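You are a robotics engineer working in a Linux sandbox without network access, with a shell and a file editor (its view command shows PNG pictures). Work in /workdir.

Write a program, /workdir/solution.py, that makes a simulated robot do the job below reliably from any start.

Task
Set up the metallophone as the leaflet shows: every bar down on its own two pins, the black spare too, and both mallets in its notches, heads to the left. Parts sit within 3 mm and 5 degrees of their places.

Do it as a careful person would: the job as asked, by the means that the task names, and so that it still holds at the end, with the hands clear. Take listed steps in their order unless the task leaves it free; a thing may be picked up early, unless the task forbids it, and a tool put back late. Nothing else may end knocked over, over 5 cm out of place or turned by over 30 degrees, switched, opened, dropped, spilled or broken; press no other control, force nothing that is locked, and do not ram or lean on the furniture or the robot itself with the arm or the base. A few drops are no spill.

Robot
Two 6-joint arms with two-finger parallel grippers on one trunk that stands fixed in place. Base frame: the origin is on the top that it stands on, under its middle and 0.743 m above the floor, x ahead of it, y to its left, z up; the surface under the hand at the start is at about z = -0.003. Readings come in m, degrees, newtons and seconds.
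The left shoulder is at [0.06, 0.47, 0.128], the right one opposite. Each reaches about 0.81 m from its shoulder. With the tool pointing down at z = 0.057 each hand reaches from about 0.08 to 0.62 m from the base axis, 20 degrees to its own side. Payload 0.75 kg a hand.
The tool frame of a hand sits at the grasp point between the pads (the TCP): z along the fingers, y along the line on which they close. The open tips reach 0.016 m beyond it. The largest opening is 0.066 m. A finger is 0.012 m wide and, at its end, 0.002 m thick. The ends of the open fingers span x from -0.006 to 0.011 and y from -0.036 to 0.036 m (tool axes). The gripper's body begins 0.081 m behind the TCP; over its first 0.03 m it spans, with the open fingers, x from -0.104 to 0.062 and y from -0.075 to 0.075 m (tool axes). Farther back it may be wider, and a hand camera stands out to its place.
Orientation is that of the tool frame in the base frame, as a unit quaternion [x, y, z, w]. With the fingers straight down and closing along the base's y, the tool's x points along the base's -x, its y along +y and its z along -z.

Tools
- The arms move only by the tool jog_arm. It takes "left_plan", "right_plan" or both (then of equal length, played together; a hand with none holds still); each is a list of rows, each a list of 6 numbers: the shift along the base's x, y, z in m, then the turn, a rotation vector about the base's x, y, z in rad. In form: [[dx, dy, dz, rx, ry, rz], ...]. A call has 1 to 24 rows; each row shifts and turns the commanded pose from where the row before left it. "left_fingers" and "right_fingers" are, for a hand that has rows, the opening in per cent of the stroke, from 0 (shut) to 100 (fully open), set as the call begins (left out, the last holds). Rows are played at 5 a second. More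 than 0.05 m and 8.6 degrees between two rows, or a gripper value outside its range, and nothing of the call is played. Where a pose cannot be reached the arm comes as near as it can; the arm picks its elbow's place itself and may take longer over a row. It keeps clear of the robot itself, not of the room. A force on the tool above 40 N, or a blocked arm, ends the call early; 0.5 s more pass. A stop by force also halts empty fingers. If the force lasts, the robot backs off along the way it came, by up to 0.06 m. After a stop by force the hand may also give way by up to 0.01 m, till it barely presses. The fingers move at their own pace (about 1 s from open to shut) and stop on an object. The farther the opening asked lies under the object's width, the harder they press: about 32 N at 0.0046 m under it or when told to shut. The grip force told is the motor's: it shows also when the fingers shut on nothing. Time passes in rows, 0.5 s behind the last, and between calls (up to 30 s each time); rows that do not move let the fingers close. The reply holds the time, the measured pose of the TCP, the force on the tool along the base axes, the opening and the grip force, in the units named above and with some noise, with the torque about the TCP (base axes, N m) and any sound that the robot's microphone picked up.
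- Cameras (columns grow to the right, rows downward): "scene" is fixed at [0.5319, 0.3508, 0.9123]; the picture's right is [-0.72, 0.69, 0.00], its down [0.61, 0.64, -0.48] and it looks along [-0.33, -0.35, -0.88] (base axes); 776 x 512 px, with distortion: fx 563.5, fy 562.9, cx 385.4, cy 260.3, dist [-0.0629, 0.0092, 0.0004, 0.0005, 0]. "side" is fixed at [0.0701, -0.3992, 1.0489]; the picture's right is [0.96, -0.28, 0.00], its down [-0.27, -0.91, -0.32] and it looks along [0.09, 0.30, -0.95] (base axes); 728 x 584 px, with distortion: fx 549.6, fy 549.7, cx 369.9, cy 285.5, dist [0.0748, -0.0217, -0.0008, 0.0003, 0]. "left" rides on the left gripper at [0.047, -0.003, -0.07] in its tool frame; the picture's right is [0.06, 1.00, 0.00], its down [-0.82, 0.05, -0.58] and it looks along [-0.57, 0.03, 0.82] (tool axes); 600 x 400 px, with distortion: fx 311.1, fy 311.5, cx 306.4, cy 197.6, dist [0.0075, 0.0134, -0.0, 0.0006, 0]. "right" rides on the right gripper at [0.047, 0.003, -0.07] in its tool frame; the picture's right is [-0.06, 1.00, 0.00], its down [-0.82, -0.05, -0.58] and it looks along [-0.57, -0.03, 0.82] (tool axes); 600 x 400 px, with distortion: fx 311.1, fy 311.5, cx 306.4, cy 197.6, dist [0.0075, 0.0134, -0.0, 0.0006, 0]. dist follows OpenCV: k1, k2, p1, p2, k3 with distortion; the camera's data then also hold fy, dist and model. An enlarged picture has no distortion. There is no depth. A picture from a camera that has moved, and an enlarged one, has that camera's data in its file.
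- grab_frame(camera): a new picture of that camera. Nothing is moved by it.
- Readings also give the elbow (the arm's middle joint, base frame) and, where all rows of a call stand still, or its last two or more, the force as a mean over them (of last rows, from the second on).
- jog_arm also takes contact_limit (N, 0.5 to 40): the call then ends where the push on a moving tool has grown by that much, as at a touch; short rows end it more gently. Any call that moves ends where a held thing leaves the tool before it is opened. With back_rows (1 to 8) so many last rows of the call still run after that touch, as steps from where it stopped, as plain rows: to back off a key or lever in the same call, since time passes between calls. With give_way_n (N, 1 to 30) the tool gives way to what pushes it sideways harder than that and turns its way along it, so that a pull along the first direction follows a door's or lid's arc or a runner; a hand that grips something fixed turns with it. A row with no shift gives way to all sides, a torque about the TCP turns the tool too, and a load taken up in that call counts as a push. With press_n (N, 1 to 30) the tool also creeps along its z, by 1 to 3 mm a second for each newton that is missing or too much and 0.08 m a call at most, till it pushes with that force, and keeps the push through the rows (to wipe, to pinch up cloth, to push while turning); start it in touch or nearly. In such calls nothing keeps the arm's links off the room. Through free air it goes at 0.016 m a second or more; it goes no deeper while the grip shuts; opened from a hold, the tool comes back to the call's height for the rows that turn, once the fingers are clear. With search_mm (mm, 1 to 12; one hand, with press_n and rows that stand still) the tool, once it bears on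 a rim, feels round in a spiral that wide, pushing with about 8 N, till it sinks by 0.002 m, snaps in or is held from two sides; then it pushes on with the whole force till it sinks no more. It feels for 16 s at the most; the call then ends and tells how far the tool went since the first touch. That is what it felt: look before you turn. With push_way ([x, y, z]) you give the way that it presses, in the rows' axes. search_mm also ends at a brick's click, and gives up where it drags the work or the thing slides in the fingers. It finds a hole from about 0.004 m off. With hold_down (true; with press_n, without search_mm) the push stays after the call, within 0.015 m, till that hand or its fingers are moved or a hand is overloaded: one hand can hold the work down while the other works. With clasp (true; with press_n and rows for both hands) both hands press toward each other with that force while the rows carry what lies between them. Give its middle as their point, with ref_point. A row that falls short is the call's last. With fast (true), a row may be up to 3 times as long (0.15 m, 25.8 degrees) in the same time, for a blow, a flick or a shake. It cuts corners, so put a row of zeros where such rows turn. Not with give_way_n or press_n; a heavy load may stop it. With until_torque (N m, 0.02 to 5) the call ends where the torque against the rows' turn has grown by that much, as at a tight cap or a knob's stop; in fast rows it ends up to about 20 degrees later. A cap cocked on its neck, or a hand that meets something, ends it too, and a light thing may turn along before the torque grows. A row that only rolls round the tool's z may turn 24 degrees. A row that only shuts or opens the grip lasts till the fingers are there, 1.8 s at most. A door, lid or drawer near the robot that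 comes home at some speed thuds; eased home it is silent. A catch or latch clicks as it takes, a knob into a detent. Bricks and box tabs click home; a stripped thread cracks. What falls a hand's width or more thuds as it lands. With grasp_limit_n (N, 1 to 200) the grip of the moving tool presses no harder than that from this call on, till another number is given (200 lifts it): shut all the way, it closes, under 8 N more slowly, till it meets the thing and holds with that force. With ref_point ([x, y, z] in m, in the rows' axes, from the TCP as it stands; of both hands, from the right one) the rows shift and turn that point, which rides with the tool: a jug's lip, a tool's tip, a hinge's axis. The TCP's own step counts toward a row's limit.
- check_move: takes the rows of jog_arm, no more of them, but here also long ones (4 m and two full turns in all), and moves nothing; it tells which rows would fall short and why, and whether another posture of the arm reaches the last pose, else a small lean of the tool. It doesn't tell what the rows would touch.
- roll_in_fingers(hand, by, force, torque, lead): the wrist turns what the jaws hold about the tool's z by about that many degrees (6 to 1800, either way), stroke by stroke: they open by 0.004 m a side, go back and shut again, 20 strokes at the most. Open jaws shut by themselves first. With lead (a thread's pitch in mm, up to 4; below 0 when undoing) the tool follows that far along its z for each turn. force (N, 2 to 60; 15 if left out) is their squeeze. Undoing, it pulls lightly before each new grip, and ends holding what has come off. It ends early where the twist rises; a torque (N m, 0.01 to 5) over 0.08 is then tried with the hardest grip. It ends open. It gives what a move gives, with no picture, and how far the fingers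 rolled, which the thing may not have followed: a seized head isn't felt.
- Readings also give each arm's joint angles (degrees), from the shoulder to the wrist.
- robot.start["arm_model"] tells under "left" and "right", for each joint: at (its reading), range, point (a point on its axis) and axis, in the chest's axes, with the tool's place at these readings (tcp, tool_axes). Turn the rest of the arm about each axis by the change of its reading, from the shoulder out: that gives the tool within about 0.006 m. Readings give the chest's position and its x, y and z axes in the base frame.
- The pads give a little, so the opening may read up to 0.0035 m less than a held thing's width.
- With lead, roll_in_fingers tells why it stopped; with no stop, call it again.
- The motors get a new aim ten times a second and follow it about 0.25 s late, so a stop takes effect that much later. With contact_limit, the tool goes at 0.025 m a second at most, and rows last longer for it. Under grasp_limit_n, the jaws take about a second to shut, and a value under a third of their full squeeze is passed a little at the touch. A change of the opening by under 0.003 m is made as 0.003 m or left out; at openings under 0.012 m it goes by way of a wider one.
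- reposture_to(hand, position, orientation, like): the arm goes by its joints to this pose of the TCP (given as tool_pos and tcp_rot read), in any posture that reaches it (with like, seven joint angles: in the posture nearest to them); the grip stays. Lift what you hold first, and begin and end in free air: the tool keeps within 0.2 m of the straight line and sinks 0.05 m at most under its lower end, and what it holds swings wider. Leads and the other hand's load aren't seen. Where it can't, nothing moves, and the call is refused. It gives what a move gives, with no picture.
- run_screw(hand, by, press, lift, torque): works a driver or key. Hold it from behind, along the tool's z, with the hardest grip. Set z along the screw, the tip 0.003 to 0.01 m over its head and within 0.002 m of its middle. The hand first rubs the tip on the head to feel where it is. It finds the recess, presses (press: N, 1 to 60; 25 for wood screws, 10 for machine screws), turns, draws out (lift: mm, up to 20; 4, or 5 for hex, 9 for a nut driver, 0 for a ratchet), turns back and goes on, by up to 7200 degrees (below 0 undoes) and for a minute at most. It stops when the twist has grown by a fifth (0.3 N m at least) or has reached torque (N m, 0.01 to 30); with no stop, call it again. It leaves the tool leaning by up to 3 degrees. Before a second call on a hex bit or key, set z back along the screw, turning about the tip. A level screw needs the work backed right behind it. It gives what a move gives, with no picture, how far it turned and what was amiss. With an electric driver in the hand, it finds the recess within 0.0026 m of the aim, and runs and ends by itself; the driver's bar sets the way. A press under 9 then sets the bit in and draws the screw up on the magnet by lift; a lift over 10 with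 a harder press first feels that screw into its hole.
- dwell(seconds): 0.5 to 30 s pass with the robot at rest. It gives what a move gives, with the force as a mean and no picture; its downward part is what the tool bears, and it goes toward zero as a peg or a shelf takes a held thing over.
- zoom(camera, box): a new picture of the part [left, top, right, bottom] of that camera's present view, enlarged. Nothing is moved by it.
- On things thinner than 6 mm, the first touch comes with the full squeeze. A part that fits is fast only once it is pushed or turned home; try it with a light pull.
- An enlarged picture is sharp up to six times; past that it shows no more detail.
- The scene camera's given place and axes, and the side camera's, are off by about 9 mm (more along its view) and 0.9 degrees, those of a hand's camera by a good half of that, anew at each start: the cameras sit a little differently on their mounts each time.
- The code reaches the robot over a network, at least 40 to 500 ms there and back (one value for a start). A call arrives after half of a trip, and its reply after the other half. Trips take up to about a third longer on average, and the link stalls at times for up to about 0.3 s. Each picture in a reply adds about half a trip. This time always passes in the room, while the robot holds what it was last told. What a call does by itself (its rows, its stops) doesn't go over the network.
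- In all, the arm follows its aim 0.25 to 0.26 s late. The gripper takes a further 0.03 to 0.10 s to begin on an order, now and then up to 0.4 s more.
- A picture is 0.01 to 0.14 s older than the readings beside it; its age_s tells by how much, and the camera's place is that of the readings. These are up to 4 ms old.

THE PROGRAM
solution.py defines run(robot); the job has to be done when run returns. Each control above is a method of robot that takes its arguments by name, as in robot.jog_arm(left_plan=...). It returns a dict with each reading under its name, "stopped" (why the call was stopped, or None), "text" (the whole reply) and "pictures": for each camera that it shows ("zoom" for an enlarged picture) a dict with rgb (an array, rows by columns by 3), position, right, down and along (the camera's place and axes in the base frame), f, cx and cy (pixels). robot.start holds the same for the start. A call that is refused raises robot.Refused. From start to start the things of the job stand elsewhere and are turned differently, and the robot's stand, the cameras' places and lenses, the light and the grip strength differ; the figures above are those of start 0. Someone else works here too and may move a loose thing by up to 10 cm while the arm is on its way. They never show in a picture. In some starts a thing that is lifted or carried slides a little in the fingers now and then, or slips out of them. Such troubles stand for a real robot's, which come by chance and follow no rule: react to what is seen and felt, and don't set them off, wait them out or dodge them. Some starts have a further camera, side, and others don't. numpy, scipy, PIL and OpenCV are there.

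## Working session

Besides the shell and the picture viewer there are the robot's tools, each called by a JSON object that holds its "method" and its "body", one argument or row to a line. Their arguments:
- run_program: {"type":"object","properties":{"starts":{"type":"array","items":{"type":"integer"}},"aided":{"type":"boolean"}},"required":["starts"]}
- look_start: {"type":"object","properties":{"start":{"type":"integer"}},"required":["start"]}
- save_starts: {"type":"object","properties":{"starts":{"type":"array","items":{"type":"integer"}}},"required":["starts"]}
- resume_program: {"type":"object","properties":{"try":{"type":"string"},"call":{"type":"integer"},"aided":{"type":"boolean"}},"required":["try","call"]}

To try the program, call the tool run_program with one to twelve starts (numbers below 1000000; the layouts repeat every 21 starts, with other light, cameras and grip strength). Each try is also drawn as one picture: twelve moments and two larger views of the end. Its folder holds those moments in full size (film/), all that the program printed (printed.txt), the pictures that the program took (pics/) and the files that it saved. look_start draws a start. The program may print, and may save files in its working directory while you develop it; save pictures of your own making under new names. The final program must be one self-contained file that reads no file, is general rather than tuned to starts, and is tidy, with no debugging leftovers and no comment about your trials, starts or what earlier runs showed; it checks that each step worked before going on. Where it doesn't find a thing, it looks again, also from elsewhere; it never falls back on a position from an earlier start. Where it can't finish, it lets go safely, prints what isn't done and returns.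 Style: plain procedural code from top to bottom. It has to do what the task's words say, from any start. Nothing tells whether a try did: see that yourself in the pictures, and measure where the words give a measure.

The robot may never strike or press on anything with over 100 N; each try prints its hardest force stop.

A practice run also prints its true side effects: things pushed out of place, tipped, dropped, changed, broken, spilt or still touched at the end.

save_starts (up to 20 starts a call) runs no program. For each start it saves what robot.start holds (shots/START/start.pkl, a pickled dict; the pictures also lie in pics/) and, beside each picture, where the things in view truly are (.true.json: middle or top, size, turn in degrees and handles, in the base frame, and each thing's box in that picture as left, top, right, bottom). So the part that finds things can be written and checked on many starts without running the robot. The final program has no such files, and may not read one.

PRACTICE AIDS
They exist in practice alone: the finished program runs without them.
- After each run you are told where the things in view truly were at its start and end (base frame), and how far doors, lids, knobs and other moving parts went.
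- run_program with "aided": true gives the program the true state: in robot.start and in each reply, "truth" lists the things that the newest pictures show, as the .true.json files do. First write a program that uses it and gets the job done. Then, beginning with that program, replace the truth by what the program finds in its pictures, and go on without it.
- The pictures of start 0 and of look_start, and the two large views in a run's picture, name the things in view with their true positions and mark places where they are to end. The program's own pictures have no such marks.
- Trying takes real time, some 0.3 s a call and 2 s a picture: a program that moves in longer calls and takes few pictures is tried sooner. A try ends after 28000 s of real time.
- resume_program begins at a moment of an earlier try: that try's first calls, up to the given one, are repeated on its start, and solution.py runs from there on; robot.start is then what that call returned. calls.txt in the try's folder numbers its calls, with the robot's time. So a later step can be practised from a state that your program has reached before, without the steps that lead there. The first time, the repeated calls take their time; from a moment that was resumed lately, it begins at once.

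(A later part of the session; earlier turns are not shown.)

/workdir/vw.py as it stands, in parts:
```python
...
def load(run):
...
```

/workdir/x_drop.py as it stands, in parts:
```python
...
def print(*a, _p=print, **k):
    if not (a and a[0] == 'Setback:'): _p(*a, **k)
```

View /workdir/ends0.png

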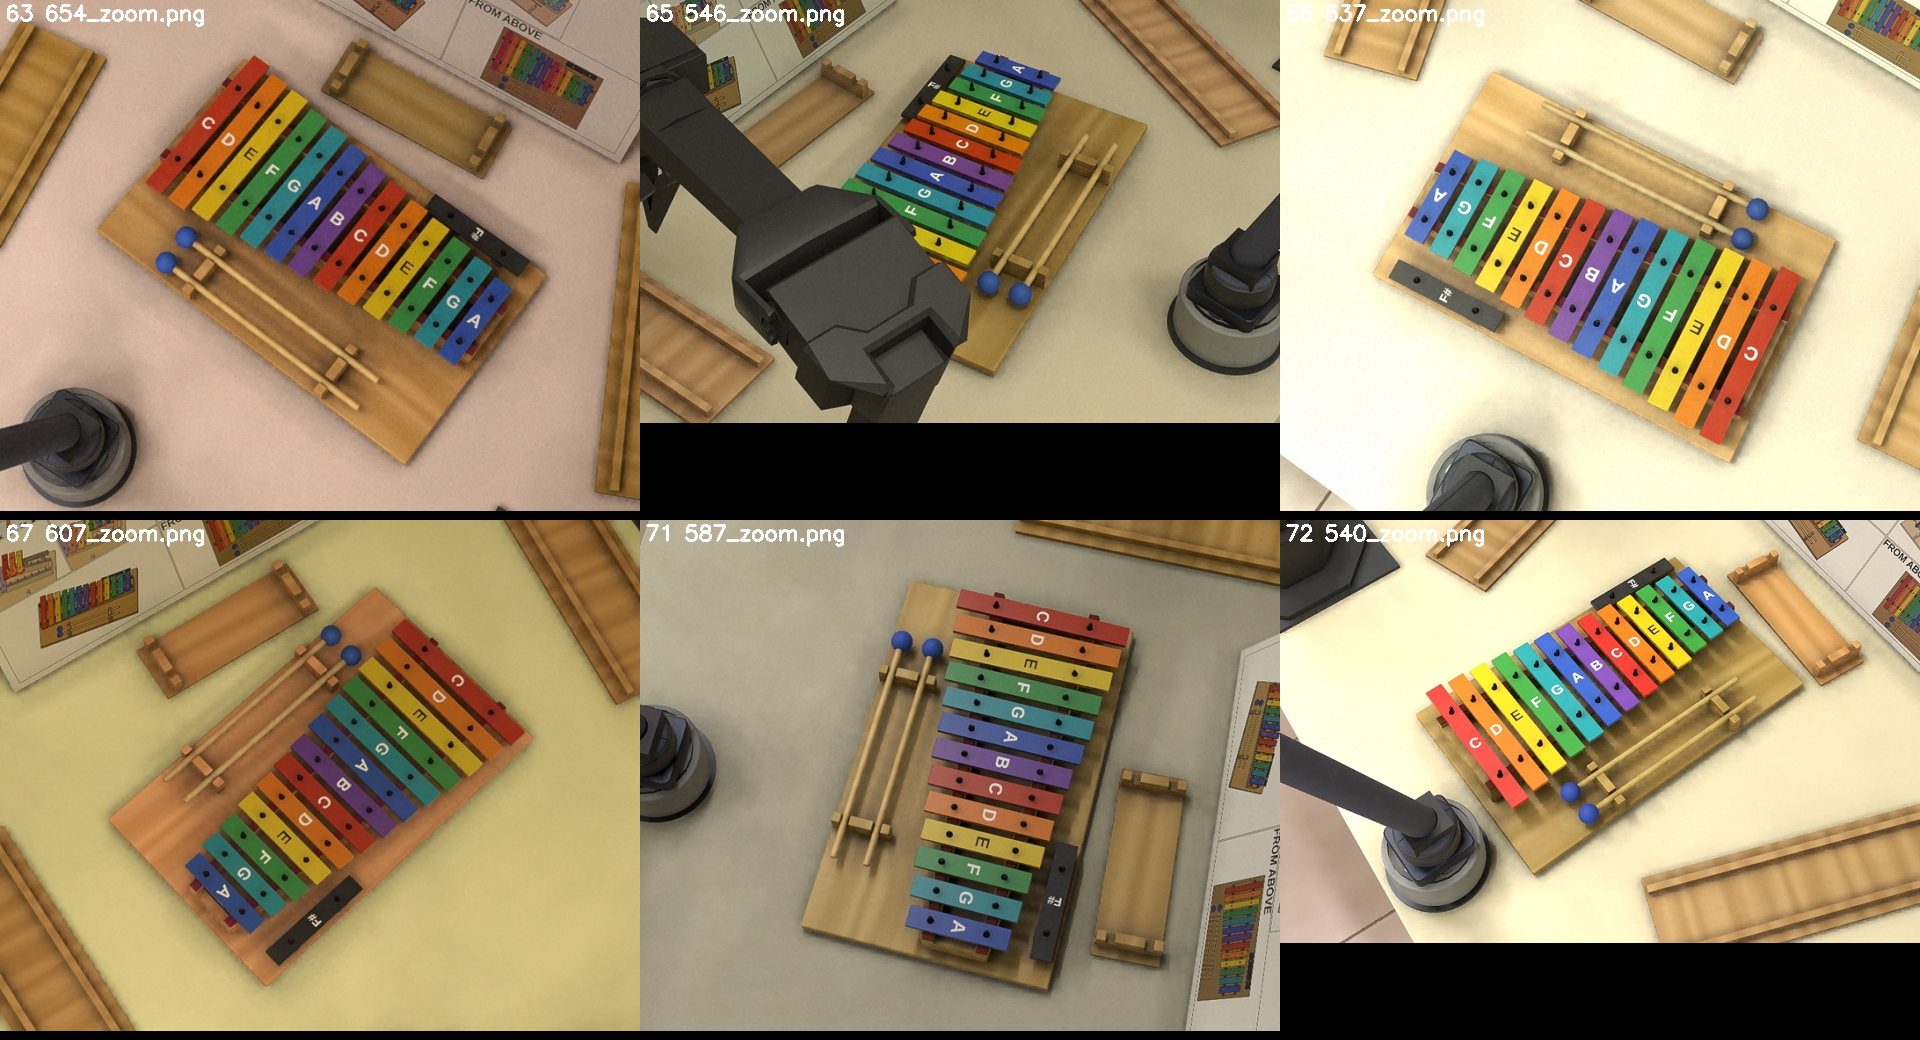

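View /workdir/ends1.png

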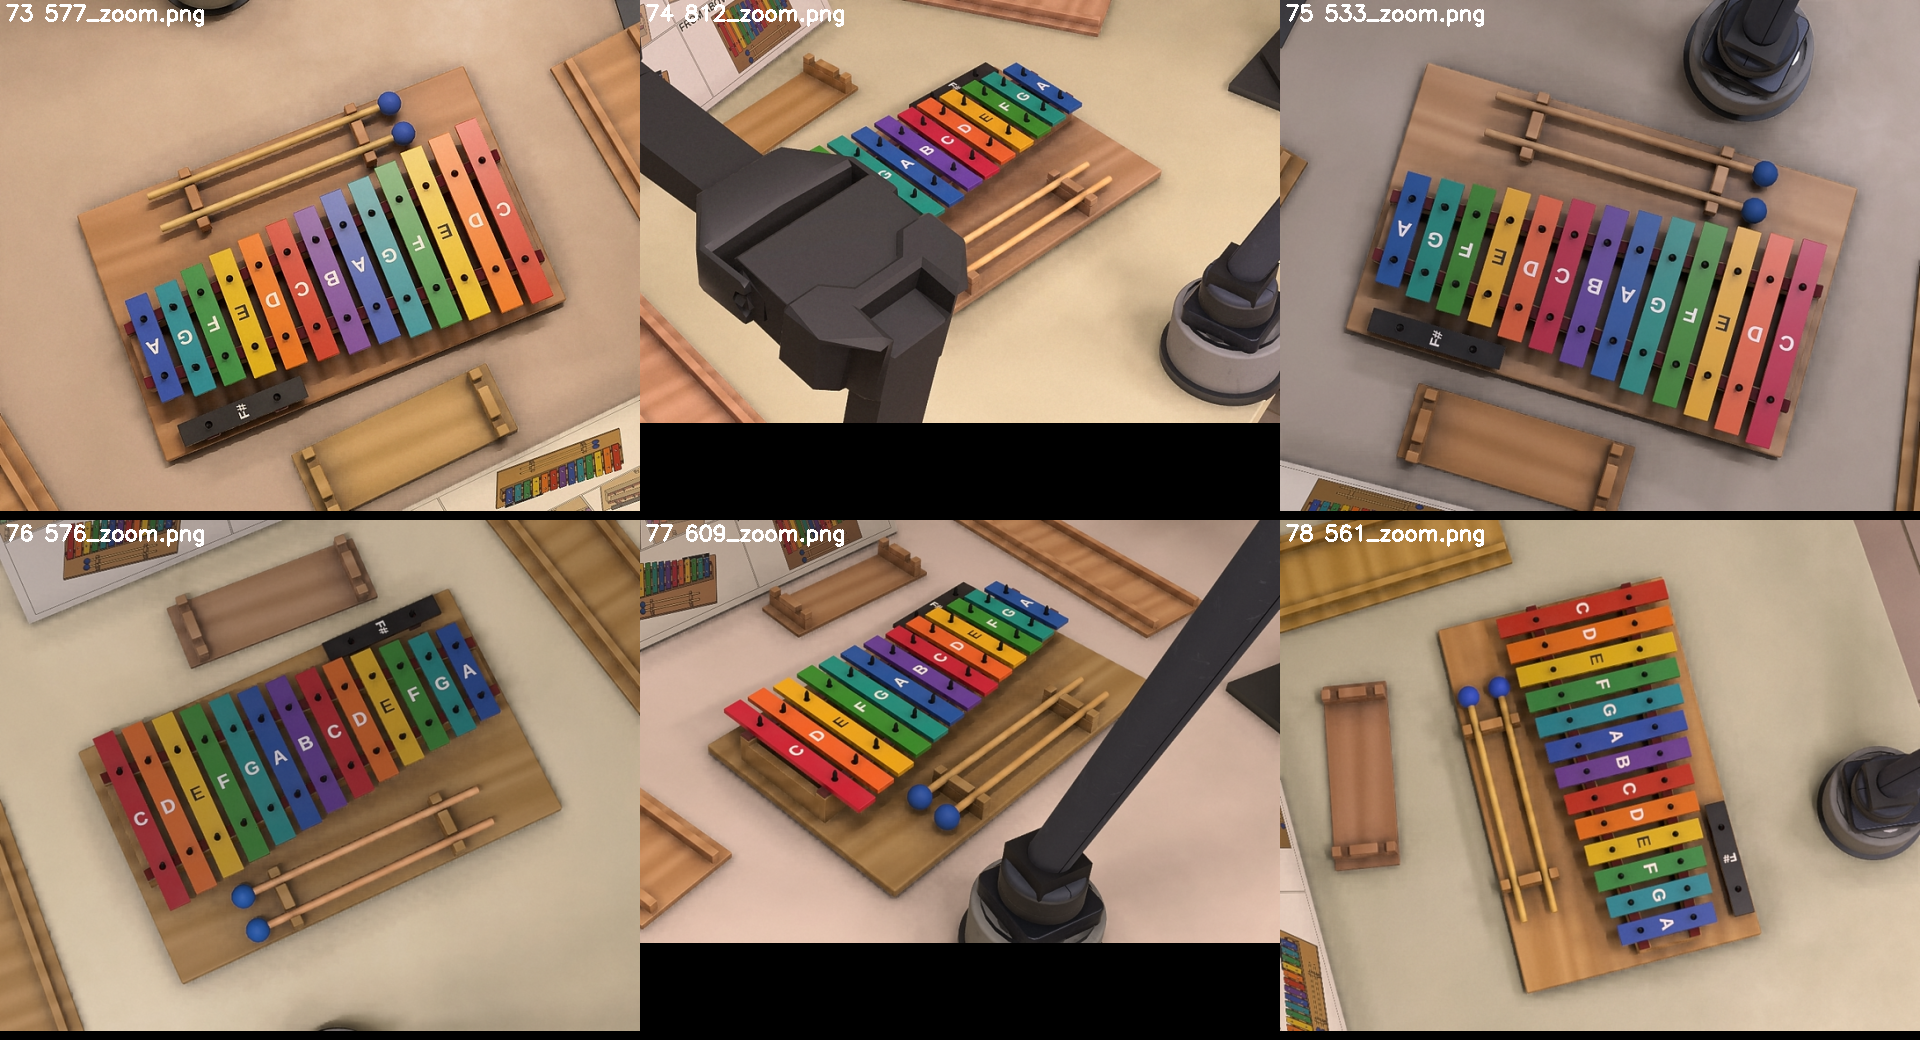

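```bash
cd /workdir && cat src/d_arm.py
```

```text
# ---------------------------------------------------------------- the arms

STROKE, TIP = 0.066, np.array([0.0025, 0.0, 0.016])
SHOULDER, LINK, WRIST, FOLDED, REACH, ELBOW_ROOM = 0.103, 0.303, 0.2, 0.172, 0.592, 0.028
DOWN = np.diag([-1.0, 1.0, -1.0])
TRAVEL, MIDDLE = 0.088, 0.3
POSTS = [(15, 0.32, 0.25, 24), (35, 0.22, 0.25, 28), (78, 0.24, 0.25, 28), (52, 0.41, 0.25, 18)]


class Setback(Exception):
    """A step didn't work out; the job goes on from what is then seen."""


def make_arm(robot, name):
    """offset is what the true joint angles have more than the read ones, and known holds those found in past postures.

    side is where each joint is in its play.
    """
    model, start = robot.start['arm_model'][name], robot.start
    live = [k for k, (low, high) in enumerate(model['range']) if high > low]
    chest = pose(start['chest position'], np.array(start['chest axes']).T)
    home = pose(model['tcp'], Rotation.from_matrix(np.array(model['tool_axes']).T).as_matrix())
    arm = SimpleNamespace(robot=robot, name=name, live=live, zero=np.radians(model['at'])[live], home=chest @ home,
                          limits=np.radians(model['range'])[live], points=moved(chest, model['point'])[live],
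                          axes=unit(np.array(model['axis'])[live] @ chest[:3, :3].T), offset=np.zeros(6),
                          side=np.zeros(6), held=None, grip=None, move=None, parked=False, adrift=True, finger_fits=[],
                          known=[], posts=list(POSTS))
    note_readings(arm, start)
    arm.mount = arm.told_mount = inv(tool_pose(arm)) @ view_of(start['pictures'][name]).T
    return arm


def note_readings(arm, reply):
    read = pose(reply[arm.name + '_tool_pos'], Rotation.from_quat(reply[arm.name + '_tcp_rot']).as_matrix())
    arm.joints = solve_joints(arm, read, np.radians(reply[arm.name + '_joint angles'])[arm.live])
    arm.width = reply[arm.name + '_gripper_width']


def tool_at(arm, joints):
    """The tool's pose at these joint angles, and how it shifts and turns with each of them."""
    T, axes, points = np.eye(4), [], []
    for axis, point, angle in zip(arm.axes, arm.points, joints - arm.zero):
        axes.append(T[:3, :3] @ axis)
        points.append(moved(T, point))
        R = cv2.Rodrigues(axis * angle)[0]
        T = T @ pose(point - R @ point, R)
    T = T @ arm.home
    return T, np.r_[np.cross(axes, T[:3, 3] - points).T, np.transpose(axes)]


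def tool_pose(arm):
    return tool_at(arm, arm.joints + arm.offset)[0]


def step_between(A, B):
    """The shift and the turn, both in the base's axes, that lead from one pose to another."""
    return np.r_[B[:3, 3] - A[:3, 3], turn_of(B @ inv(A))]


def solve_joints(arm, T, joints):
    """The joint angles near the given ones that bring the tool nearest to T."""
    for _ in range(30):
        here, J = tool_at(arm, joints)
        miss = step_between(here, T)
        if norm(miss) < 1e-5:
            break
        change = np.linalg.solve(J.T @ J + 1e-5 * np.eye(6), J.T @ miss)
        joints = joints + change / max(1, np.abs(change).max() / 0.4)
    return joints


def wrist_of(arm, T):
    """The way from the shoulder to the wrist, for one tool pose or an array of them."""
    return T[..., :3, 3] - WRIST * T[..., :3, 2] - arm.points[1]


def stretch(arm, T):
    return norm(wrist_of(arm, T))


def elbow_out(arm, T):
    """How far the elbow of a folded arm swings out beyond the robot's side, where a wall may be."""
    wrist = wrist_of(arm, T)
    slope = np.arcsin(unit(wrist)[..., 2]) + np.arccos(np.minimum(norm(wrist) / (2 * LINK), 1))
    return LINK * np.minimum(np.cos(slope), 0) * unit(wrist[..., :2])[..., 1] * np.sign(arm.points[1, 1])


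def within_limits(arm, joints, margin):
    return np.all((joints > arm.limits[:, 0] + margin) & (joints < arm.limits[:, 1] - margin))


def joints_for(arm, T, margin=2 * DEG):
    """The joint readings that put the tool at T with the elbow up, or None."""
    if not FOLDED < stretch(arm, T) < REACH + 5 * MM:
        return None
    x, y, _ = wrist_of(arm, T)
    joints = np.r_[np.arctan2(y, x) * arm.axes[0, 2], np.radians([15, 75, 0, 90, 0])]
    joints[5] = yaw_of(inv(tool_at(arm, joints)[0]) @ T) * (arm.axes[5] @ arm.home[:3, 2])
    joints = wrap(solve_joints(arm, T, joints) - arm.offset)
    return joints if within_limits(arm, joints, margin) else None


def jog(arm, rows, opening=None):
    order = {arm.name + '_plan': [[float(v) for v in row] for row in rows]}
    if opening is not None:
        order[arm.name + '_fingers'] = float(np.clip(100 * opening / STROKE, 0, 100))
    reply = arm.robot.jog_arm(**order)
    note_readings(arm, reply)
    arm.parked = False
    if reply['stopped']:
        arm.side = np.zeros(6)
        raise Setback('the %s arm was stopped: %s' % (arm.name, reply['stopped']))


def play_and_sag(arm, joints):
    """How far friction makes each joint trail its command, and how far the arm's weight bends it."""
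    lever = norm((tool_at(arm, joints)[0][:3, 3] - arm.points[1])[:2])
    return np.radians([0.33, 0.33 + 0.85 * lever, 0.4, 0.18, 0.18, 0.33]), np.radians([0, 1.7 * lever, 0.6, 0, 0, 0])


def aim_for(arm, joints, side):
    """The command that leaves the joints at these angles when they bear on this side of their play."""
    play, sag = play_and_sag(arm, joints)
    return joints + play * side - sag


def line(arm, start, end, bow=0.0, turn_midway=False):
    """Tool poses along a line from one joint command to another; the line may bow along x."""
    first, last = (tool_at(arm, aim)[0][:3, 3] for aim in (start, end))
    poses = []
    for u in np.linspace(0, 1, 25):
        shares = np.r_[[u] * 5, np.clip(3 * u - 1, 0, 1) if turn_midway else u]
        position = first + u * (last - first) + (4 * u * (1 - u) * bow, 0, 0)
        poses.append(pose(position, tool_at(arm, start + shares * (end - start))[0][:3, :3]))
    return poses


def rows_along(poses, pace, least=2):
    """Rows that lead along some poses, easing in and out; pace is their mean length."""
    steps = np.array([step_between(a, b) for a, b in zip(poses, poses[1:])])
    way = np.r_[0, np.cumsum(np.maximum(norm(steps[:, :3]) / pace, norm(steps[:, 3:]) / (5 * DEG)) + 1e-9)]
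    t = np.linspace(0, 1, max(least, int(np.ceil(way[-1]))) + 1)
    stops = []
    for at in np.interp(t * t * (3 - 2 * t) * way[-1], way, np.arange(len(way))):
        k = min(int(at), len(steps) - 1)
        stops.append(pose(poses[k][:3, 3] + (at - k) * steps[k, :3], turn((at - k) * steps[k, 3:]) @ poses[k][:3, :3]))
    return [step_between(a, b) for a, b in zip(stops, stops[1:])]


def play_rows(arm, rows, settle, opening=None):
    rows = rows + [np.zeros(6)] * settle
    first = (len(rows) - 1) % 24 + 1
    jog(arm, rows[:first], opening)
    for k in range(first, len(rows), 24):
        jog(arm, rows[k:k + 24])


def take_up(arm, side):
    """Rows that bring the joints to bear on one side of their play without moving them."""
    if np.abs(side - arm.side).max() < 0.05:
        return []
    return rows_along(line(arm, aim_for(arm, arm.joints, arm.side), aim_for(arm, arm.joints, side)), 0.02, 3)


def joints_near(arm, T):
    """The joint readings for a pose near the present one; on the way up they may stop short at their limits."""
    goal, rising = solve_joints(arm, T, arm.joints + arm.offset) - arm.offset, (T - tool_pose(arm))[2, 3] > 0.01
    if stretch(arm, T) > REACH + 8 * MM or not (rising or within_limits(arm, goal, 0)):
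        raise Setback('the %s arm is at the end of its reach' % arm.name)
    return np.clip(goal, *arm.limits.T)


def go(arm, T, pace=0.012, settle=4):
    """A short straight move of the tool; a joint is not reversed for a trifle."""
    start, change = arm.joints, joints_near(arm, T) - arm.joints
    change[(change * arm.side <= 0) & (np.abs(change) < 0.12 * DEG)] = 0
    side = np.where(change == 0, arm.side, np.sign(change))
    rows = rows_along(line(arm, aim_for(arm, start, side), aim_for(arm, start + change, side)), pace)
    play_rows(arm, take_up(arm, side) + rows, settle)
    arm.side = side


def come_down(arm, T, gain=1.0):
    """An exact move: its last stretch is straight down, and on it the joints bear on the same side every time."""
    goal = joints_near(arm, T)
    fall = goal - solve_joints(arm, shifted(T, UP * 8 * MM), goal + arm.offset) + arm.offset
    goal, side = arm.joints + gain * (goal - arm.joints), np.where(np.abs(fall) > 0.05 * DEG, np.sign(fall), 1.0)
    aims = [aim_for(arm, arm.joints, arm.side), aim_for(arm, goal - fall - 0.15 * DEG * side, -side),
            aim_for(arm, goal - fall, side), aim_for(arm, goal, side)]
    rows = [row for a, b, least in zip(aims, aims[1:], (4, 2, 5)) for row in rows_along(line(arm, a, b), 0.012, least)]
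    play_rows(arm, rows, 4)
    arm.side = side


def lowest_point(arm, T):
    tip = moved(T, TIP)[2]
    return tip if arm.held is None else min(tip, moved(T @ arm.grip, arm.held.ends)[:, 2].min() - arm.held.belly)


def off_shoulder(arm, T):
    """A tool pose moved outward till the load is clear of the block that the arm's shoulder takes up."""
    load = np.zeros((0, 3)) if arm.held is None else moved(arm.grip, np.linspace(*arm.held.ends, 15))
    while np.any(np.abs(moved(T, load) - arm.points[1])[:, :2].max(1) < SHOULDER):
        T = shifted(T, unit(wrist_of(arm, T) * [1, 1, 0]) * MM)
    return T


def lifted(arm, T, height=TRAVEL, like=()):
    """A tool pose raised till the hand and its load are at a height.

    It gives way to or from the shoulder, so that the arm is no more stretched or folded than is safe or than at some poses.
    """
    reach = max([REACH + 4 * MM] + [stretch(arm, other) for other in like])
    room = max([ELBOW_ROOM + 6 * MM] + [elbow_out(arm, other) for other in like or [T]])
    T = shifted(T, UP * max(height - lowest_point(arm, T), 0))
    outward = unit(wrist_of(arm, T) * [1, 1, 0]) * MM
    while stretch(arm, T) > reach and T[2, 3] < arm.points[1, 2] + 0.3:
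        T = shifted(T, -outward)
    while elbow_out(arm, T) > room:
        T = shifted(T, outward)
    return off_shoulder(arm, T)


def above(arm, T):
    """A tool pose raised to where the hand can come and go."""
    return lifted(arm, T, max(TRAVEL, lowest_point(arm, T) + 0.05))


def rise(arm, height=TRAVEL, settle=0):
    here = tool_pose(arm)
    if lowest_point(arm, here) < height - 0.012:
        go(arm, lifted(arm, here, height), 0.015, settle=settle)


def likely_offset(arm, joints):
    """The arm's offsets in a posture, judged by those that were found in like ones."""
    if not arm.known:
        return arm.offset
    postures, offsets, weights = (np.array(column) for column in zip(*arm.known))
    return np.average(offsets, 0, weights / (0.1 + norm((postures - joints) * [1, 1, 1, 1, 1, 0.5])) ** 4)


def travel(arm, T, settle=4):
    """Takes the tool over the things to T, clear of what stands around the table's middle.

    Empty fingers are opened on the way, and a mallet is turned midway.
    """
    goal = joints_for(arm, T)
    if goal is None:
        raise Setback('the %s arm does not reach there' % arm.name)
    rise(arm)
    offset = likely_offset(arm, goal)
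    goal, arm.offset = np.clip(goal + arm.offset - offset, *arm.limits.T), offset
    side = np.where(np.abs(goal - arm.joints) > 0.1 * DEG, np.sign(goal - arm.joints), arm.side)
    a, b = tool_pose(arm)[:3, 3], T[:3, 3]
    unwieldy = arm.held is not None and not arm.held.is_bar and abs(goal[5] - arm.joints[5]) > 30 * DEG
    bow = (MIDDLE - (a[0] + b[0]) / 2) * np.clip((abs(a[1] - b[1]) - 0.1) / 0.3 + unwieldy, 0, 0.6)
    aim = aim_for(arm, goal, side)
    poses = line(arm, aim_for(arm, arm.joints, arm.side), aim, bow, unwieldy)
    floor = min(lowest_point(arm, poses[0]), lowest_point(arm, poses[-1]))
    humps = 0.04 * unwieldy * np.sin(np.linspace(0, np.pi, len(poses)))
    poses = [lifted(arm, stop, floor + hump, (poses[0], poses[-1])) for stop, hump in zip(poses, humps)]
    play_rows(arm, rows_along(poses, 0.03), settle, None if arm.held else STROKE)
    play, sag = play_and_sag(arm, goal)
    arm.side = np.clip((aim + sag - arm.joints) / play, -1, 1)
    if norm(step_between(tool_pose(arm), T)[:3]) > 0.04:
        raise Setback('the %s arm did not get there' % arm.name)


def stance(arm, azimuth, radius, height, lean=0):
    """The tool at a distance from the shoulder, its camera looking outward; azimuth (inward) and lean are in degrees."""
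    way = -np.sign(arm.points[1, 1]) * azimuth * DEG
    x, y, _ = arm.points[1] + radius * np.array([np.cos(way), np.sin(way), 0])
    return pose((x, y, height), turn(UP * way) @ turn((0, lean * DEG, 0)) @ DOWN)


def park(arm):
    if not arm.parked:
        travel(arm, stance(arm, 7, 0.27, 0.22), 0)
        arm.parked = True


def look(arm):
    """A picture from the hand, placed where the camera is believed to be."""
    view = view_of(arm.robot.grab_frame(camera=arm.name)['pictures'][arm.name])
    arm.joints = solve_joints(arm, view.T @ inv(arm.told_mount), arm.joints)
    view.T = tool_pose(arm) @ arm.mount
    hide_fingers(view, arm.mount, arm.width if arm.held is None else arm.held.width - MM)
    return view
```

```bash
cd /workdir && cat src/f_sight.py
```

```text
# ---------------------------------------------------------------- keeping track of where the things are

SURE, HEIGHTS = 0.7, (0.018, 0.003, 0.034, 0.052)
ON_EDGE = list(product((0.011, 0.026, 0.053), (13, 7)))


def around(T, reach):
    return np.array([T[:2, 3] - reach, T[:2, 3] + reach])


def scenery(job, but=None):
    """The frame with the parts that sit on it, in the frame's axes."""
    seated = [part for part in job.parts if part.rest is not None and part is not but]
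    return job.frame_shape + [s for part in seated for s in placed(part.shape, part.rest, 0.2)]


def over_frame(job, T, margin):
    return np.all(np.abs(moved(inv(job.frame), T[:3, 3])[:2]) < np.add((0.19, 0.118), margin))


def take_turn(job, arm):
    for other in job.arms:
        if other is not arm:
            park(other)


def aligned(job, view):
    """A picture from afar, its camera placed so that the frame is where it is believed to be."""
    if not job.frame_in_doubt:
        fit = fit_pose(view, inv(view.T) @ job.frame, scenery(job), doubt(10, 1.0, inv(job.frame) @ view.T))
        if fit.support > 0.5 and fit.count > 40:
            view.T = job.frame @ inv(fit.T)
    return view


def all_views(job, near=None):
    """Pictures of the table, one by one: from the fixed cameras, then from the hands, nearest to a pose first.

    A post that the arm doesn't get to is not tried again.
    """
    for arm in job.arms:
        park(arm)
    for camera in job.cameras:
        yield view_of(job.robot.grab_frame(camera=camera)['pictures'][camera])
    posts = [(arm, post, stance(arm, *post)) for arm in job.arms for post in arm.posts]
    if near is not None:
        posts.sort(key=lambda entry: norm(entry[2][:2, 3] - near[:2, 3]))
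    for arm, post, T in posts:
        take_turn(job, arm)
        arm.posts.remove(post)
        travel(arm, T)
        arm.posts.append(post)
        yield look(arm)


def locate_frame(job):
    for view in all_views(job, flat(MIDDLE, 0, 0)):
        fit = find_frame(view, TABLE, scenery(job))
        if fit is not None:
            T = view.T @ fit.T
            job.frame, job.frame_in_doubt = flat(*T[:2, 3], 0, yaw_of(T)), False
            for arm in job.arms:
                arm.adrift, arm.known = True, []
            return
    raise Setback('the frame is not to be seen')


def wrong_colour(view, shape, covers):
    """How much of the bars of a shape (camera's axes) shows another colour than their own, from 0 to 1."""
    spots, misfits = np.array(list(product((-0.6, 0.6), np.linspace(-0.9, 0.9, 10), (1,)))), [np.zeros(3)]
    for s in shape:
        if s.kind == 'box' and s.colour in HUES:
            points = s.c + spots @ s.A.T
            pixels = project(view, points)
            seen = in_sight(view, pixels) & (first_hit(covers, points, -1)[1] > 1)
            misfits.append(colour_misfit(sample(view.pale, pixels[None])[0], s.colour, white_of(view))[seen])
    return np.concatenate(misfits).clip(0, 1).mean()


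def fit_frame(view, T, shape, cov, covers):
    fit = fit_pose(view, T, shape, cov, covers)
    fit.wrong = wrong_colour(view, placed(shape, fit.T), covers)
    fit.merit = fit.support - 0.3 * fit.wrong
    return fit


def sight_frame(job, arm, view, scale):
    """Fits the frame in a hand's picture and corrects the arm's offsets by it; tells whether the frame was there.

    One pin is like the next, so after a long move the fit has to beat those that are one pin off.
    """
    covers = [] if arm.held is None else placed(arm.held.shape, inv(arm.mount) @ arm.grip)
    for part in job.parts:
        if part.rest is None and part is not arm.held and part.score >= SURE and over_frame(job, part.T, 0):
            covers += placed(part.shape, inv(view.T) @ part.T)
    T, shape, cov = inv(view.T) @ job.frame, scenery(job), doubt(3, 0.8, inv(job.frame) @ tool_pose(arm))
    near, wide = (3.5, 6) if arm.adrift else (scale, 3)
    fit = fit_frame(view, T, shape, cov * near ** 2, covers)
    if fit.support < 0.72:
        rival, lead = fit_frame(view, T, shape, cov * wide ** 2, covers), 0.18 if fit.off < 1 and not arm.adrift else 0.1
        fit = rival if rival.merit > fit.merit + lead and rival.support > 0.62 and rival.count > 30 else fit
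    if scale >= 1:
        rivals = [fit_frame(view, fit.T @ pose((step * MM, 0, 0)), shape, cov / 2, covers) for step in (-PITCH, PITCH)]
        rival = max(rivals, key=lambda rival: rival.merit)
        least = max(fit.count, 30 if fit.wrong > rival.wrong + 0.4 else 60)
        fit = rival if rival.merit > fit.merit + 0.08 and rival.support > 0.62 and rival.count > least else fit
    if fit.support < (0.62 if arm.adrift else 0.45) or fit.count < 30 * arm.adrift or fit.off > 6:
        return False
    view.T, arm.adrift = job.frame @ inv(fit.T), False
    arm.offset = solve_joints(arm, view.T @ inv(arm.mount), arm.joints + arm.offset) - arm.joints
    if fit.support > 0.7:
        arm.known.append((arm.joints, arm.offset, min(fit.count, 200)))
    return True


def need_frame(job, arm, view, scale):
    if not sight_frame(job, arm, view, scale):
        job.frame_in_doubt = True
        raise Setback('the frame is not where it was')


def sight_fingers(arm, view):
    """Finds how the camera sits on the hand by where it shows the empty fingers."""
    view.hidden[:] = 0
    cov = doubt(np.array([4, 3.5, 6]), 0.4, arm.told_mount)
    arm.finger_fits.append(fit_pose(view, inv(arm.told_mount), finger_outline(arm.width), cov))
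    best = max(fit.support for fit in arm.finger_fits)
    errors = [twist_of(inv(fit.T @ arm.told_mount)) for fit in arm.finger_fits if fit.support >= 0.8 * best]
    arm.mount = arm.told_mount @ twist(np.median(errors, 0))
    view.T = tool_pose(arm) @ arm.mount
    hide_fingers(view, arm.mount, arm.width)


def calibrate(job, arm):
    """Finds how the arm's readings err by looking at the frame from high above, then from nearer."""
    take_turn(job, arm)
    x, y, _ = (job.frame[:3, 3] - arm.points[1]) * [1, -np.sign(arm.points[1, 1]), 1]
    seen = 0
    for swing, short, height in ((0, 0.12, 0.2), (-6, 0.09, 0.16), (0, 0.06, 0.13)):
        radius = min(np.hypot(x, y) - (0 if arm.held else short), 0.5)
        travel(arm, stance(arm, min(np.arctan2(y, x) / DEG + swing, 72), radius, height))
        view = look(arm)
        if arm.held is None and len(arm.finger_fits) < 3:
            sight_fingers(arm, view)
        seen += sight_frame(job, arm, view, 1.2)
    if seen < 2:
        job.frame_in_doubt = True
        raise Setback('the %s hand does not see the frame where it should be' % arm.name)


def vacant(job, part, T):
    """Whether a pose is other than that of a seated part; one of the same colour is more easily mistaken for this one."""
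    for other in job.parts:
        if other.rest is not None and other.is_bar == part.is_bar:
            there, near = inv(job.frame @ other.rest) @ T, (0.012, 0.04) if other.colour == part.colour else (0.011, 0.012)
            if abs(there[1, 1]) > 0.99 and np.all(np.abs(there[:2, 3]) < near):
                return False
    return True


def spot(job, view, area, part, height, width=BAR_WIDTH):
    """Runs the finder for all parts of one kind; a list of (part, pose, score) for those that are still loose."""
    if part.is_bar:
        found = find_bars(view, area, [other for other in job.parts if other.is_bar], height + part.thick / 2, width)
        return [(bar, T @ flat(0, 0, 0, np.pi * (letter_way(view, T, bar) < 0)), score) for bar, T, score in found
                if bar.rest is None and vacant(job, bar, T)]
    mallets = sorted((other for other in job.parts if not other.is_bar), key=lambda other: other is not part)
    found = [(T, score) for _, T, score in find_mallets(view, area, mallets, height) if vacant(job, part, T)]
    found.sort(key=lambda entry: -entry[1] if part.T is None else norm(entry[0][:2, 3] - part.T[:2, 3]))
    return [(mallet, T, score) for mallet, (T, score) in zip(mallets, found) if mallet.rest is None]


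def note_places(job, view, part):
    """Keeps the best place seen so far for each part.

    Heights other than the racks' are tried for this part alone, and a bar that has strayed may stand on edge.
    """
    sweeps = [(TABLE, height, BAR_WIDTH) for height in HEIGHTS]
    if part.is_bar and part.strayed_from is not None:
        sweeps += [(around(part.strayed_from, 0.25), height, width) for height, width in ON_EDGE]
    for area, height, width in sweeps:
        for thing, T, score in spot(job, view, area, part, height, width):
            score += 0 if height == HEIGHTS[0] else -1 if thing is not part else -0.05 if width == BAR_WIDTH else 0.07
            if score > thing.score and all(norm(T[:2, 3] - place) > 0.015 for place in thing.ruled_out):
                thing.T, thing.score = T, score
        if part.score >= SURE:
            return


def search(job, part):
    """Looks for a part from one place after another till it is fairly sure where that lies."""
    near, part.score = part.T, 0.0
    for view in all_views(job, near):
        note_places(job, aligned(job, view), part)
        if part.score >= SURE:
            return
    if part.score < 0.5 or part.T[0, 3] > job.frame[0, 3] + 0.25:
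        part.score, part.ruled_out = 0.0, []
        raise Setback('the %s is not to be seen' % part.name)
    part.score = SURE


def fit_part(job, view, part, T, shift, tilt, depth=0):
    """Fits a part expected at T; that may be off by shift and tilt in its own axes, and by depth along the line of sight.

    A part in a hand tilts about the fingertips, and of its two holes only one has to show.
    """
    others = placed(scenery(job, part), inv(view.T) @ job.frame) if over_frame(job, T, 0.1) else []
    tips = [moved(inv(arm.grip), TIP) * [0, 1, 0] for arm in job.arms if arm.held is part]
    middle = tips[0] if tips else part.keys.mean(0) * 0.6
    cov = doubt(np.array(shift), np.array(tilt) * [1, 1 if part.is_bar else 0.01, 1], pose(middle))
    sight = unit(moved(inv(T), view.T[:3, 3]) - middle) * depth * MM
    cov[:3, :3] += np.outer(sight, sight)
    fit = fit_pose(view, inv(view.T) @ T, part.shape, cov, others, 'wood' if part.is_bar else 'shade')
    fit.T, fit.others = view.T @ fit.T, others
    fit.found = fit.support > 0.66 and fit.count > 12 and fit.off < 6
    if fit.found:
        backing = [fit.good[fit.edges.owner == k] for k in range(len(part.shape))]
        shows = [good.mean() > 0.35 for good in backing if len(good) > 9]
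        fit.found = all(shows) or (bool(tips) and sum(shows) > 1)
    return fit


def lie_of(part, T):
    """How a part that was fitted at T is taken to lie: a slight roll is taken for none."""
    return T if part.is_bar and abs(T[2, 0]) > 0.12 else level(T)


def worth(job, view, part, fit):
    """How well a fit stands for a loose part. A bar has to show both sides, its colour, sheen or not, and no stray marks."""
    if not fit.found or not vacant(job, part, fit.T):
        return 0.0
    if not part.is_bar:
        return merit_of(fit)
    sides = fit.edges.normal[fit.edges.long & (fit.good > 0.5)]
    if not 5 <= np.sum(sides @ sides[:1].T < 0) <= len(sides) - 5:
        return 0.0
    along = np.arange(4 * MM - part.length / 2, part.length / 2 - 4 * MM, MM)
    face = np.stack(np.broadcast_arrays(np.array([-7.2, -1.5, 1.5, 7.2]) * MM, along[:, None], part.belly), -1)
    face = moved(inv(view.T) @ fit.T, face)
    pixels = project(view, face)
    seen = in_sight(view, pixels).all(1) & (first_hit(fit.others, face[:, 1], -1)[1] > 0.97)
    left, one, two, right = np.moveaxis(sample(view.pale, pixels)[seen], 1, 0)
    if seen.sum() < 20 or np.percentile(colour_misfit(np.r_[left, right], part.colour, white_of(view)), 30) > 0.8:
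        return 0.0
    marks = np.maximum(norm(one - (left + right) / 2), norm(two - (left + right) / 2)) - norm(left - right) > 0.25
    reach = np.abs(along[seen])
    bare = (reach > 0.011) & (np.abs(reach - part.keys[1, 1]) > (0.022 if over_frame(job, fit.T, 0) else 0.006))
    return merit_of(fit) - 0.25 * (np.sum(marks & bare) > 2)


def troubled(part):
    """Whether a part has fallen, moved or been missed, and so may lie in any way."""
    return part.strayed_from is not None or bool(part.missed)


def guesses(job, view, part):
    """Fits of a part, the likeliest first, each with the other things that the finder saw beside it."""
    if misfit(part, part.T, job.frame @ part.seat)[0] < 8 * MM:
        shift, tilt = ((1, 1.5, 0.8), (0.8, 1, 1)) if part.is_bar else ((1.5, 4, 0.4), (0.3, 1, 1))
        fit = fit_part(job, view, part, job.frame @ part.seat, shift, tilt)
        fit.support += 0.06 if part.is_bar else 0.12
        yield fit, []
    for k, height in enumerate((*(part.T[2, 3] + np.array([0, 9, -9]) * MM), *HEIGHTS[1:])):
        found = spot(job, view, around(part.T, 0.19), part, height)
        for thing, T, _ in found:
            if thing is part:
                yield fit_part(job, view, part, T, (2, 3, 2), (7, 3, 1.5), 8), found
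        if k == 1:
            yield fit_part(job, view, part, part.T, (7, 8, 8), (10, 5, 6)), found


def rolled_fits(job, view, bar, best):
    """Fits of a bar that leans or stands on edge, given the best fit of it lying flat, if there is one."""
    starts, rolls = [level(best.T)] if best else [], (12, 25)
    if not best or best.support < 0.87:
        found = [(score, T) for height, width in ON_EDGE
                 for thing, T, score in spot(job, view, around(bar.T, 0.14), bar, height, width) if thing is bar]
        found.sort(key=lambda entry: 2 * gap_between(entry[1], bar, bar.T) - entry[0])
        starts, rolls = starts + [T for _, T in found[:2]], (12, 25, 45, 65, 90)
        yield from (fit_part(job, view, bar, rolled(level(bar.T), roll), (8, 8, 7), (6, 8, 8)) for roll in (-90, 90))
    for T, roll, side in product(starts, rolls, (-1, 1)):
        yield fit_part(job, view, bar, rolled(T, side * roll), (2, 4, 2), (5, 5, 1 + roll / 15), 8)


def sight_part(job, view, part):
    """Finds a part near where it is believed to be in a hand's picture, and its neighbours too."""
    best, most, seen = None, 0.64, []
    for fit, found in guesses(job, view, part):
        merit = worth(job, view, part, fit)
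        if merit > most:
            best, most, seen = fit, merit, found
        if most > 0.87:
            break
    if part.is_bar and troubled(part):
        for fit in rolled_fits(job, view, part, best):
            merit = worth(job, view, part, fit) - 0.02
            if merit > max(most, 0.8) and fit.count > 40:
                best, most = fit, merit
    if best is None:
        return False
    part.T, part.score = lie_of(part, best.T), 1.0
    for thing, T, score in seen:
        if thing is not part and score > 0.5 and gap_between(T, part, part.T) < 0.07:
            fit = fit_part(job, view, thing, T, (2, 3, 2), (10, 3, 1.5), 8)
            elsewhere = thing.score >= SURE and gap_between(fit.T, thing, thing.T) > 0.03
            if worth(job, view, thing, fit) > (0.9 if elsewhere else 0.75) and gap_between(fit.T, part, part.T) > 0.012:
                thing.T, thing.score = level(fit.T), max(thing.score, score)
    return True


def sight_again(job, arm, part):
    """Brings the pose of a part under the open hand up to date; tells whether it showed."""
    view = look(arm)
    for wide in (1, 2.5):
        fit = fit_part(job, view, part, part.T, (2 * wide, 2 * wide, 2), (2 * wide, 0.5 * wide ** 2, wide), 3 * wide)
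        if fit.found:
            part.T = lie_of(part, fit.T)
            return True
    return False


def crossing(sights):
    """The pose of a mallet that two eyes saw, each as lying level at some pose of its own."""
    rays = [unit(T[:3, 3] - eye) for eye, T in sights]
    aside = [np.eye(3) - np.outer(ray, ray) for ray in rays]
    head = np.linalg.solve(sum(aside), sum(P @ eye for P, (eye, _) in zip(aside, sights)))
    along = unit(np.cross(*(np.cross(ray, T[:3, 1]) for ray, (_, T) in zip(rays, sights))))
    return level(pose(head, np.outer(along * np.sign(along @ sights[0][1][:3, 1]), (0, 1, 0))))


def sight_offered(job, arm, bar, afresh):
    """The pose of a bar that the other hand holds up before this one."""
    view, starts = look(arm), [bar.T]
    if afresh:
        upright = SimpleNamespace(**{**vars(view), 'T': inv(bar.T) @ view.T})
        for _, T, _ in find_bars(upright, around(pose(), 0.14), [bar], bar.belly):
            starts.append(bar.T @ T @ flat(0, 0, 0, np.pi * (T[1, 1] < 0)))
    fits = [fit_part(job, view, bar, T, (wide, wide, wide), (wide / 2, 2, wide / 2), wide)
            for T in starts for wide in ((4, 10) if afresh else (2, 5))]
    fit = max(fits, key=merit_of)
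    if fit.support < 0.55 or fit.count < 40:
        raise Setback('the %s hand does not see the %s' % (arm.name, bar.name))
    bar.T = fit.T
    return bar.T


def bare_side(view, part):
    """The side of a part, -1 or 1 along its x, on which the picture is more like the pale table."""
    def unlike(side):
        spots = np.linspace(*part.ends, 20) + side * (part.width / 2 + np.reshape([4, 8, 12], (3, 1, 1)) * MM) * [1, 0, 0]
        pixels = project(view, moved(inv(view.T) @ part.T, spots))
        seen = in_sight(view, pixels)
        return np.sum(norm(sample(view.tone, pixels) - tone(white_of(view))) * seen) / (seen.sum() + 1)

    return min((-1, 1), key=unlike)


def read_letter(view, bar):
    """Settles which way round a bar lies; one that shows no letter lies face down."""
    ink = ink_on(view, bar.T)
    if ink is not None:
        bar.face_down = np.percentile(np.ptp(ink[:, 6:-6], axis=0), 70) < 0.15
    if letter_way(view, bar.T, bar) < -0.3:
        bar.T = bar.T @ flat(0, 0, 0, np.pi)


def sight_load(job, arm, view, scale):
    """Measures how the held part sits in the fingers; it may have slid or tipped."""
    tool, fits = view.T @ inv(arm.mount), []
    for wide in (scale, 3, 8):
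        shift, tilt = (0.7, 2.5 * wide, min(1.2 * wide, 4)), (3 * wide, max(0.15 * wide ** 2, 0.3), 0.7)
        fits.append(fit_part(job, view, arm.held, tool @ arm.grip, shift, tilt))
        if fits[-1].found and fits[-1].support > 0.86:
            break
    fit = max(fits, key=lambda fit: fit.found + fit.support + 0.05 * (fit is fits[0]))
    if not fit.found:
        raise Setback('the %s is not seen in the fingers' % arm.held.name)
    arm.grip = inv(tool) @ fit.T


def misfit(part, T, goal):
    """How far a part's keys are from their places at a goal: the larger sideways miss, and their two heights."""
    miss = moved(T, part.keys) - moved(goal, part.keys)
    return norm(miss[:, :2]).max(), miss[:, 2]
```

```bash
cd /workdir && cat runs/043_start74/pics/827_right.json; echo; python3 - <<'E'
import glob,json,numpy as np
calls=[l.split() for l in open('runs/043_start74/calls.txt')]
g=[c for c in calls if c[3] in('grab_frame','zoom')]
fs=[f for f in sorted(glob.glob('runs/043_start74/pics/*.json')) if '/000_' not in f]
print(len(g),len(fs))
for c,f in zip(g,fs):
    if 680<float(c[1])<1000:
        j=json.load(open(f)); print(c[0],c[1],f.split('/')[-1][:-5],np.round(j['position'],3),np.round(j['along'],2))
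E
```

```text
{"position": [0.1983, -0.106, 0.1679], "right": [-0.9581, 0.2857, -0.0206], "down": [0.225, 0.795, 0.5634], "along": [0.1773, 0.5352, -0.826], "f": 311.1, "cx": 306.4, "cy": 197.6, "fy": 311.5, "dist": [0.0075, 0.0134, -0.0, 0.0006, 0], "model": "radial", "age_s": 0.049}
254 254
297 688.0 341_left [0.281 0.056 0.17 ] [ 0.6  -0.08 -0.79]
299 695.5 343_left [0.274 0.471 0.189] [-0.13 -0.66 -0.74]
304 711.3 348_left [0.189 0.237 0.071] [ 0.24  0.8  -0.56]
307 716.3 352_left [0.182 0.217 0.165] [ 0.21  0.81 -0.55]
312 732.2 357_left [0.268 0.468 0.096] [-0.18 -0.68 -0.72]
315 737.4 360_left [0.27  0.5   0.185] [-0.17 -0.67 -0.73]
316 738.7 361_left [0.27  0.5   0.185] [-0.17 -0.67 -0.73]
321 753.5 367_left [0.184 0.219 0.067] [ 0.23  0.8  -0.56]
325 760.0 371_left [0.186 0.22  0.165] [ 0.22  0.8  -0.56]
330 780.0 376_left [0.274 0.483 0.094] [-0.18 -0.67 -0.72]
333 785.1 379_left [0.263 0.471 0.19 ] [-0.15 -0.66 -0.73]
338 806.3 385_left [0.19  0.236 0.07 ] [ 0.23  0.8  -0.56]
341 815.2 388_left [0.188 0.23  0.15 ] [ 0.24  0.89 -0.39]
342 820.3 389_left [0.188 0.23  0.15 ] [ 0.24  0.89 -0.39]
347 835.3 394_left [0.266 0.459 0.099] [-0.18 -0.68 -0.71]
349 839.4 397_left [0.246 0.459 0.103] [-0.16 -0.67 -0.73]
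357 867.3 405_left [0.183 0.244 0.15 ] [ 0.24  0.89 -0.4 ]
360 879.5 408_left [0.192 0.245 0.065] [ 0.21  0.88 -0.43]
362 883.5 410_left [0.191 0.25  0.08 ] [ 0.2   0.88 -0.42]
364 886.2 413_left [0.189 0.248 0.058] [ 0.22  0.88 -0.42]
368 896.6 417_left [0.192 0.249 0.152] [ 0.19  0.89 -0.42]
371 907.1 420_left [0.197 0.258 0.068] [ 0.21  0.88 -0.43]
373 911.1 422_left [0.193 0.262 0.077] [ 0.21  0.88 -0.42]
375 913.6 424_left [0.194 0.261 0.055] [ 0.21  0.88 -0.42]
380 925.0 429_left [0.214 0.034 0.136] [ 0.91 -0.17 -0.38]
382 929.8 431_left [0.24  0.037 0.1  ] [ 0.9  -0.18 -0.39]
384 932.7 433_left [0.24  0.037 0.09 ] [ 0.91 -0.18 -0.38]
390 941.8 440_left [0.23  0.039 0.134] [ 0.91 -0.18 -0.37]
394 954.1 444_right [ 0.527 -0.448  0.154] [-0.17  0.66 -0.73]
397 960.0 447_right [ 0.513 -0.436  0.102] [-0.18  0.67 -0.72]
399 963.0 449_right [ 0.515 -0.438  0.084] [-0.18  0.67 -0.72]
405 975.7 455_right [0.264 0.029 0.161] [ 0.69 -0.23 -0.68]
407 980.6 457_right [ 0.261 -0.006  0.121] [ 0.68 -0.21 -0.7 ]
409 985.4 460_right [ 0.268 -0.012  0.122] [ 0.66 -0.22 -0.72]
411 990.2 462_right [ 0.271 -0.013  0.124] [ 0.67 -0.22 -0.71]
413 994.1 464_right [ 0.27  -0.014  0.121] [ 0.67 -0.21 -0.71]
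415 997.7 466_right [ 0.274 -0.014  0.116] [ 0.64 -0.21 -0.74]
```

```bash
cd /workdir && cat > mp.py <<'E'
import sys,glob,cv2,numpy as np
cols=int(sys.argv[1]); sc=float(sys.argv[2]); d=sys.argv[3]; ims=[]
for n in sys.argv[4:]:
    f=sorted(glob.glob(f'runs/{d}/pics/{int(n):03d}_*.png'))[0]
    im=cv2.resize(cv2.imread(f),(int(600*sc),int(400*sc)),interpolation=cv2.INTER_AREA); cv2.putText(im,n,(5,20),0,0.7,(255,255,255),2); ims.append(im)
ims+=[np.zeros_like(ims[0])]*(-len(ims)%cols)
cv2.imwrite('m0.png',np.vstack([np.hstack(ims[k:k+cols]) for k in range(0,len(ims),cols)]))
E
python3 mp.py 4 0.75 043_start74 343 348 352 357 367 376 385 388 394 397 405 408 410 413 420 424
```

```text
(no output)
```

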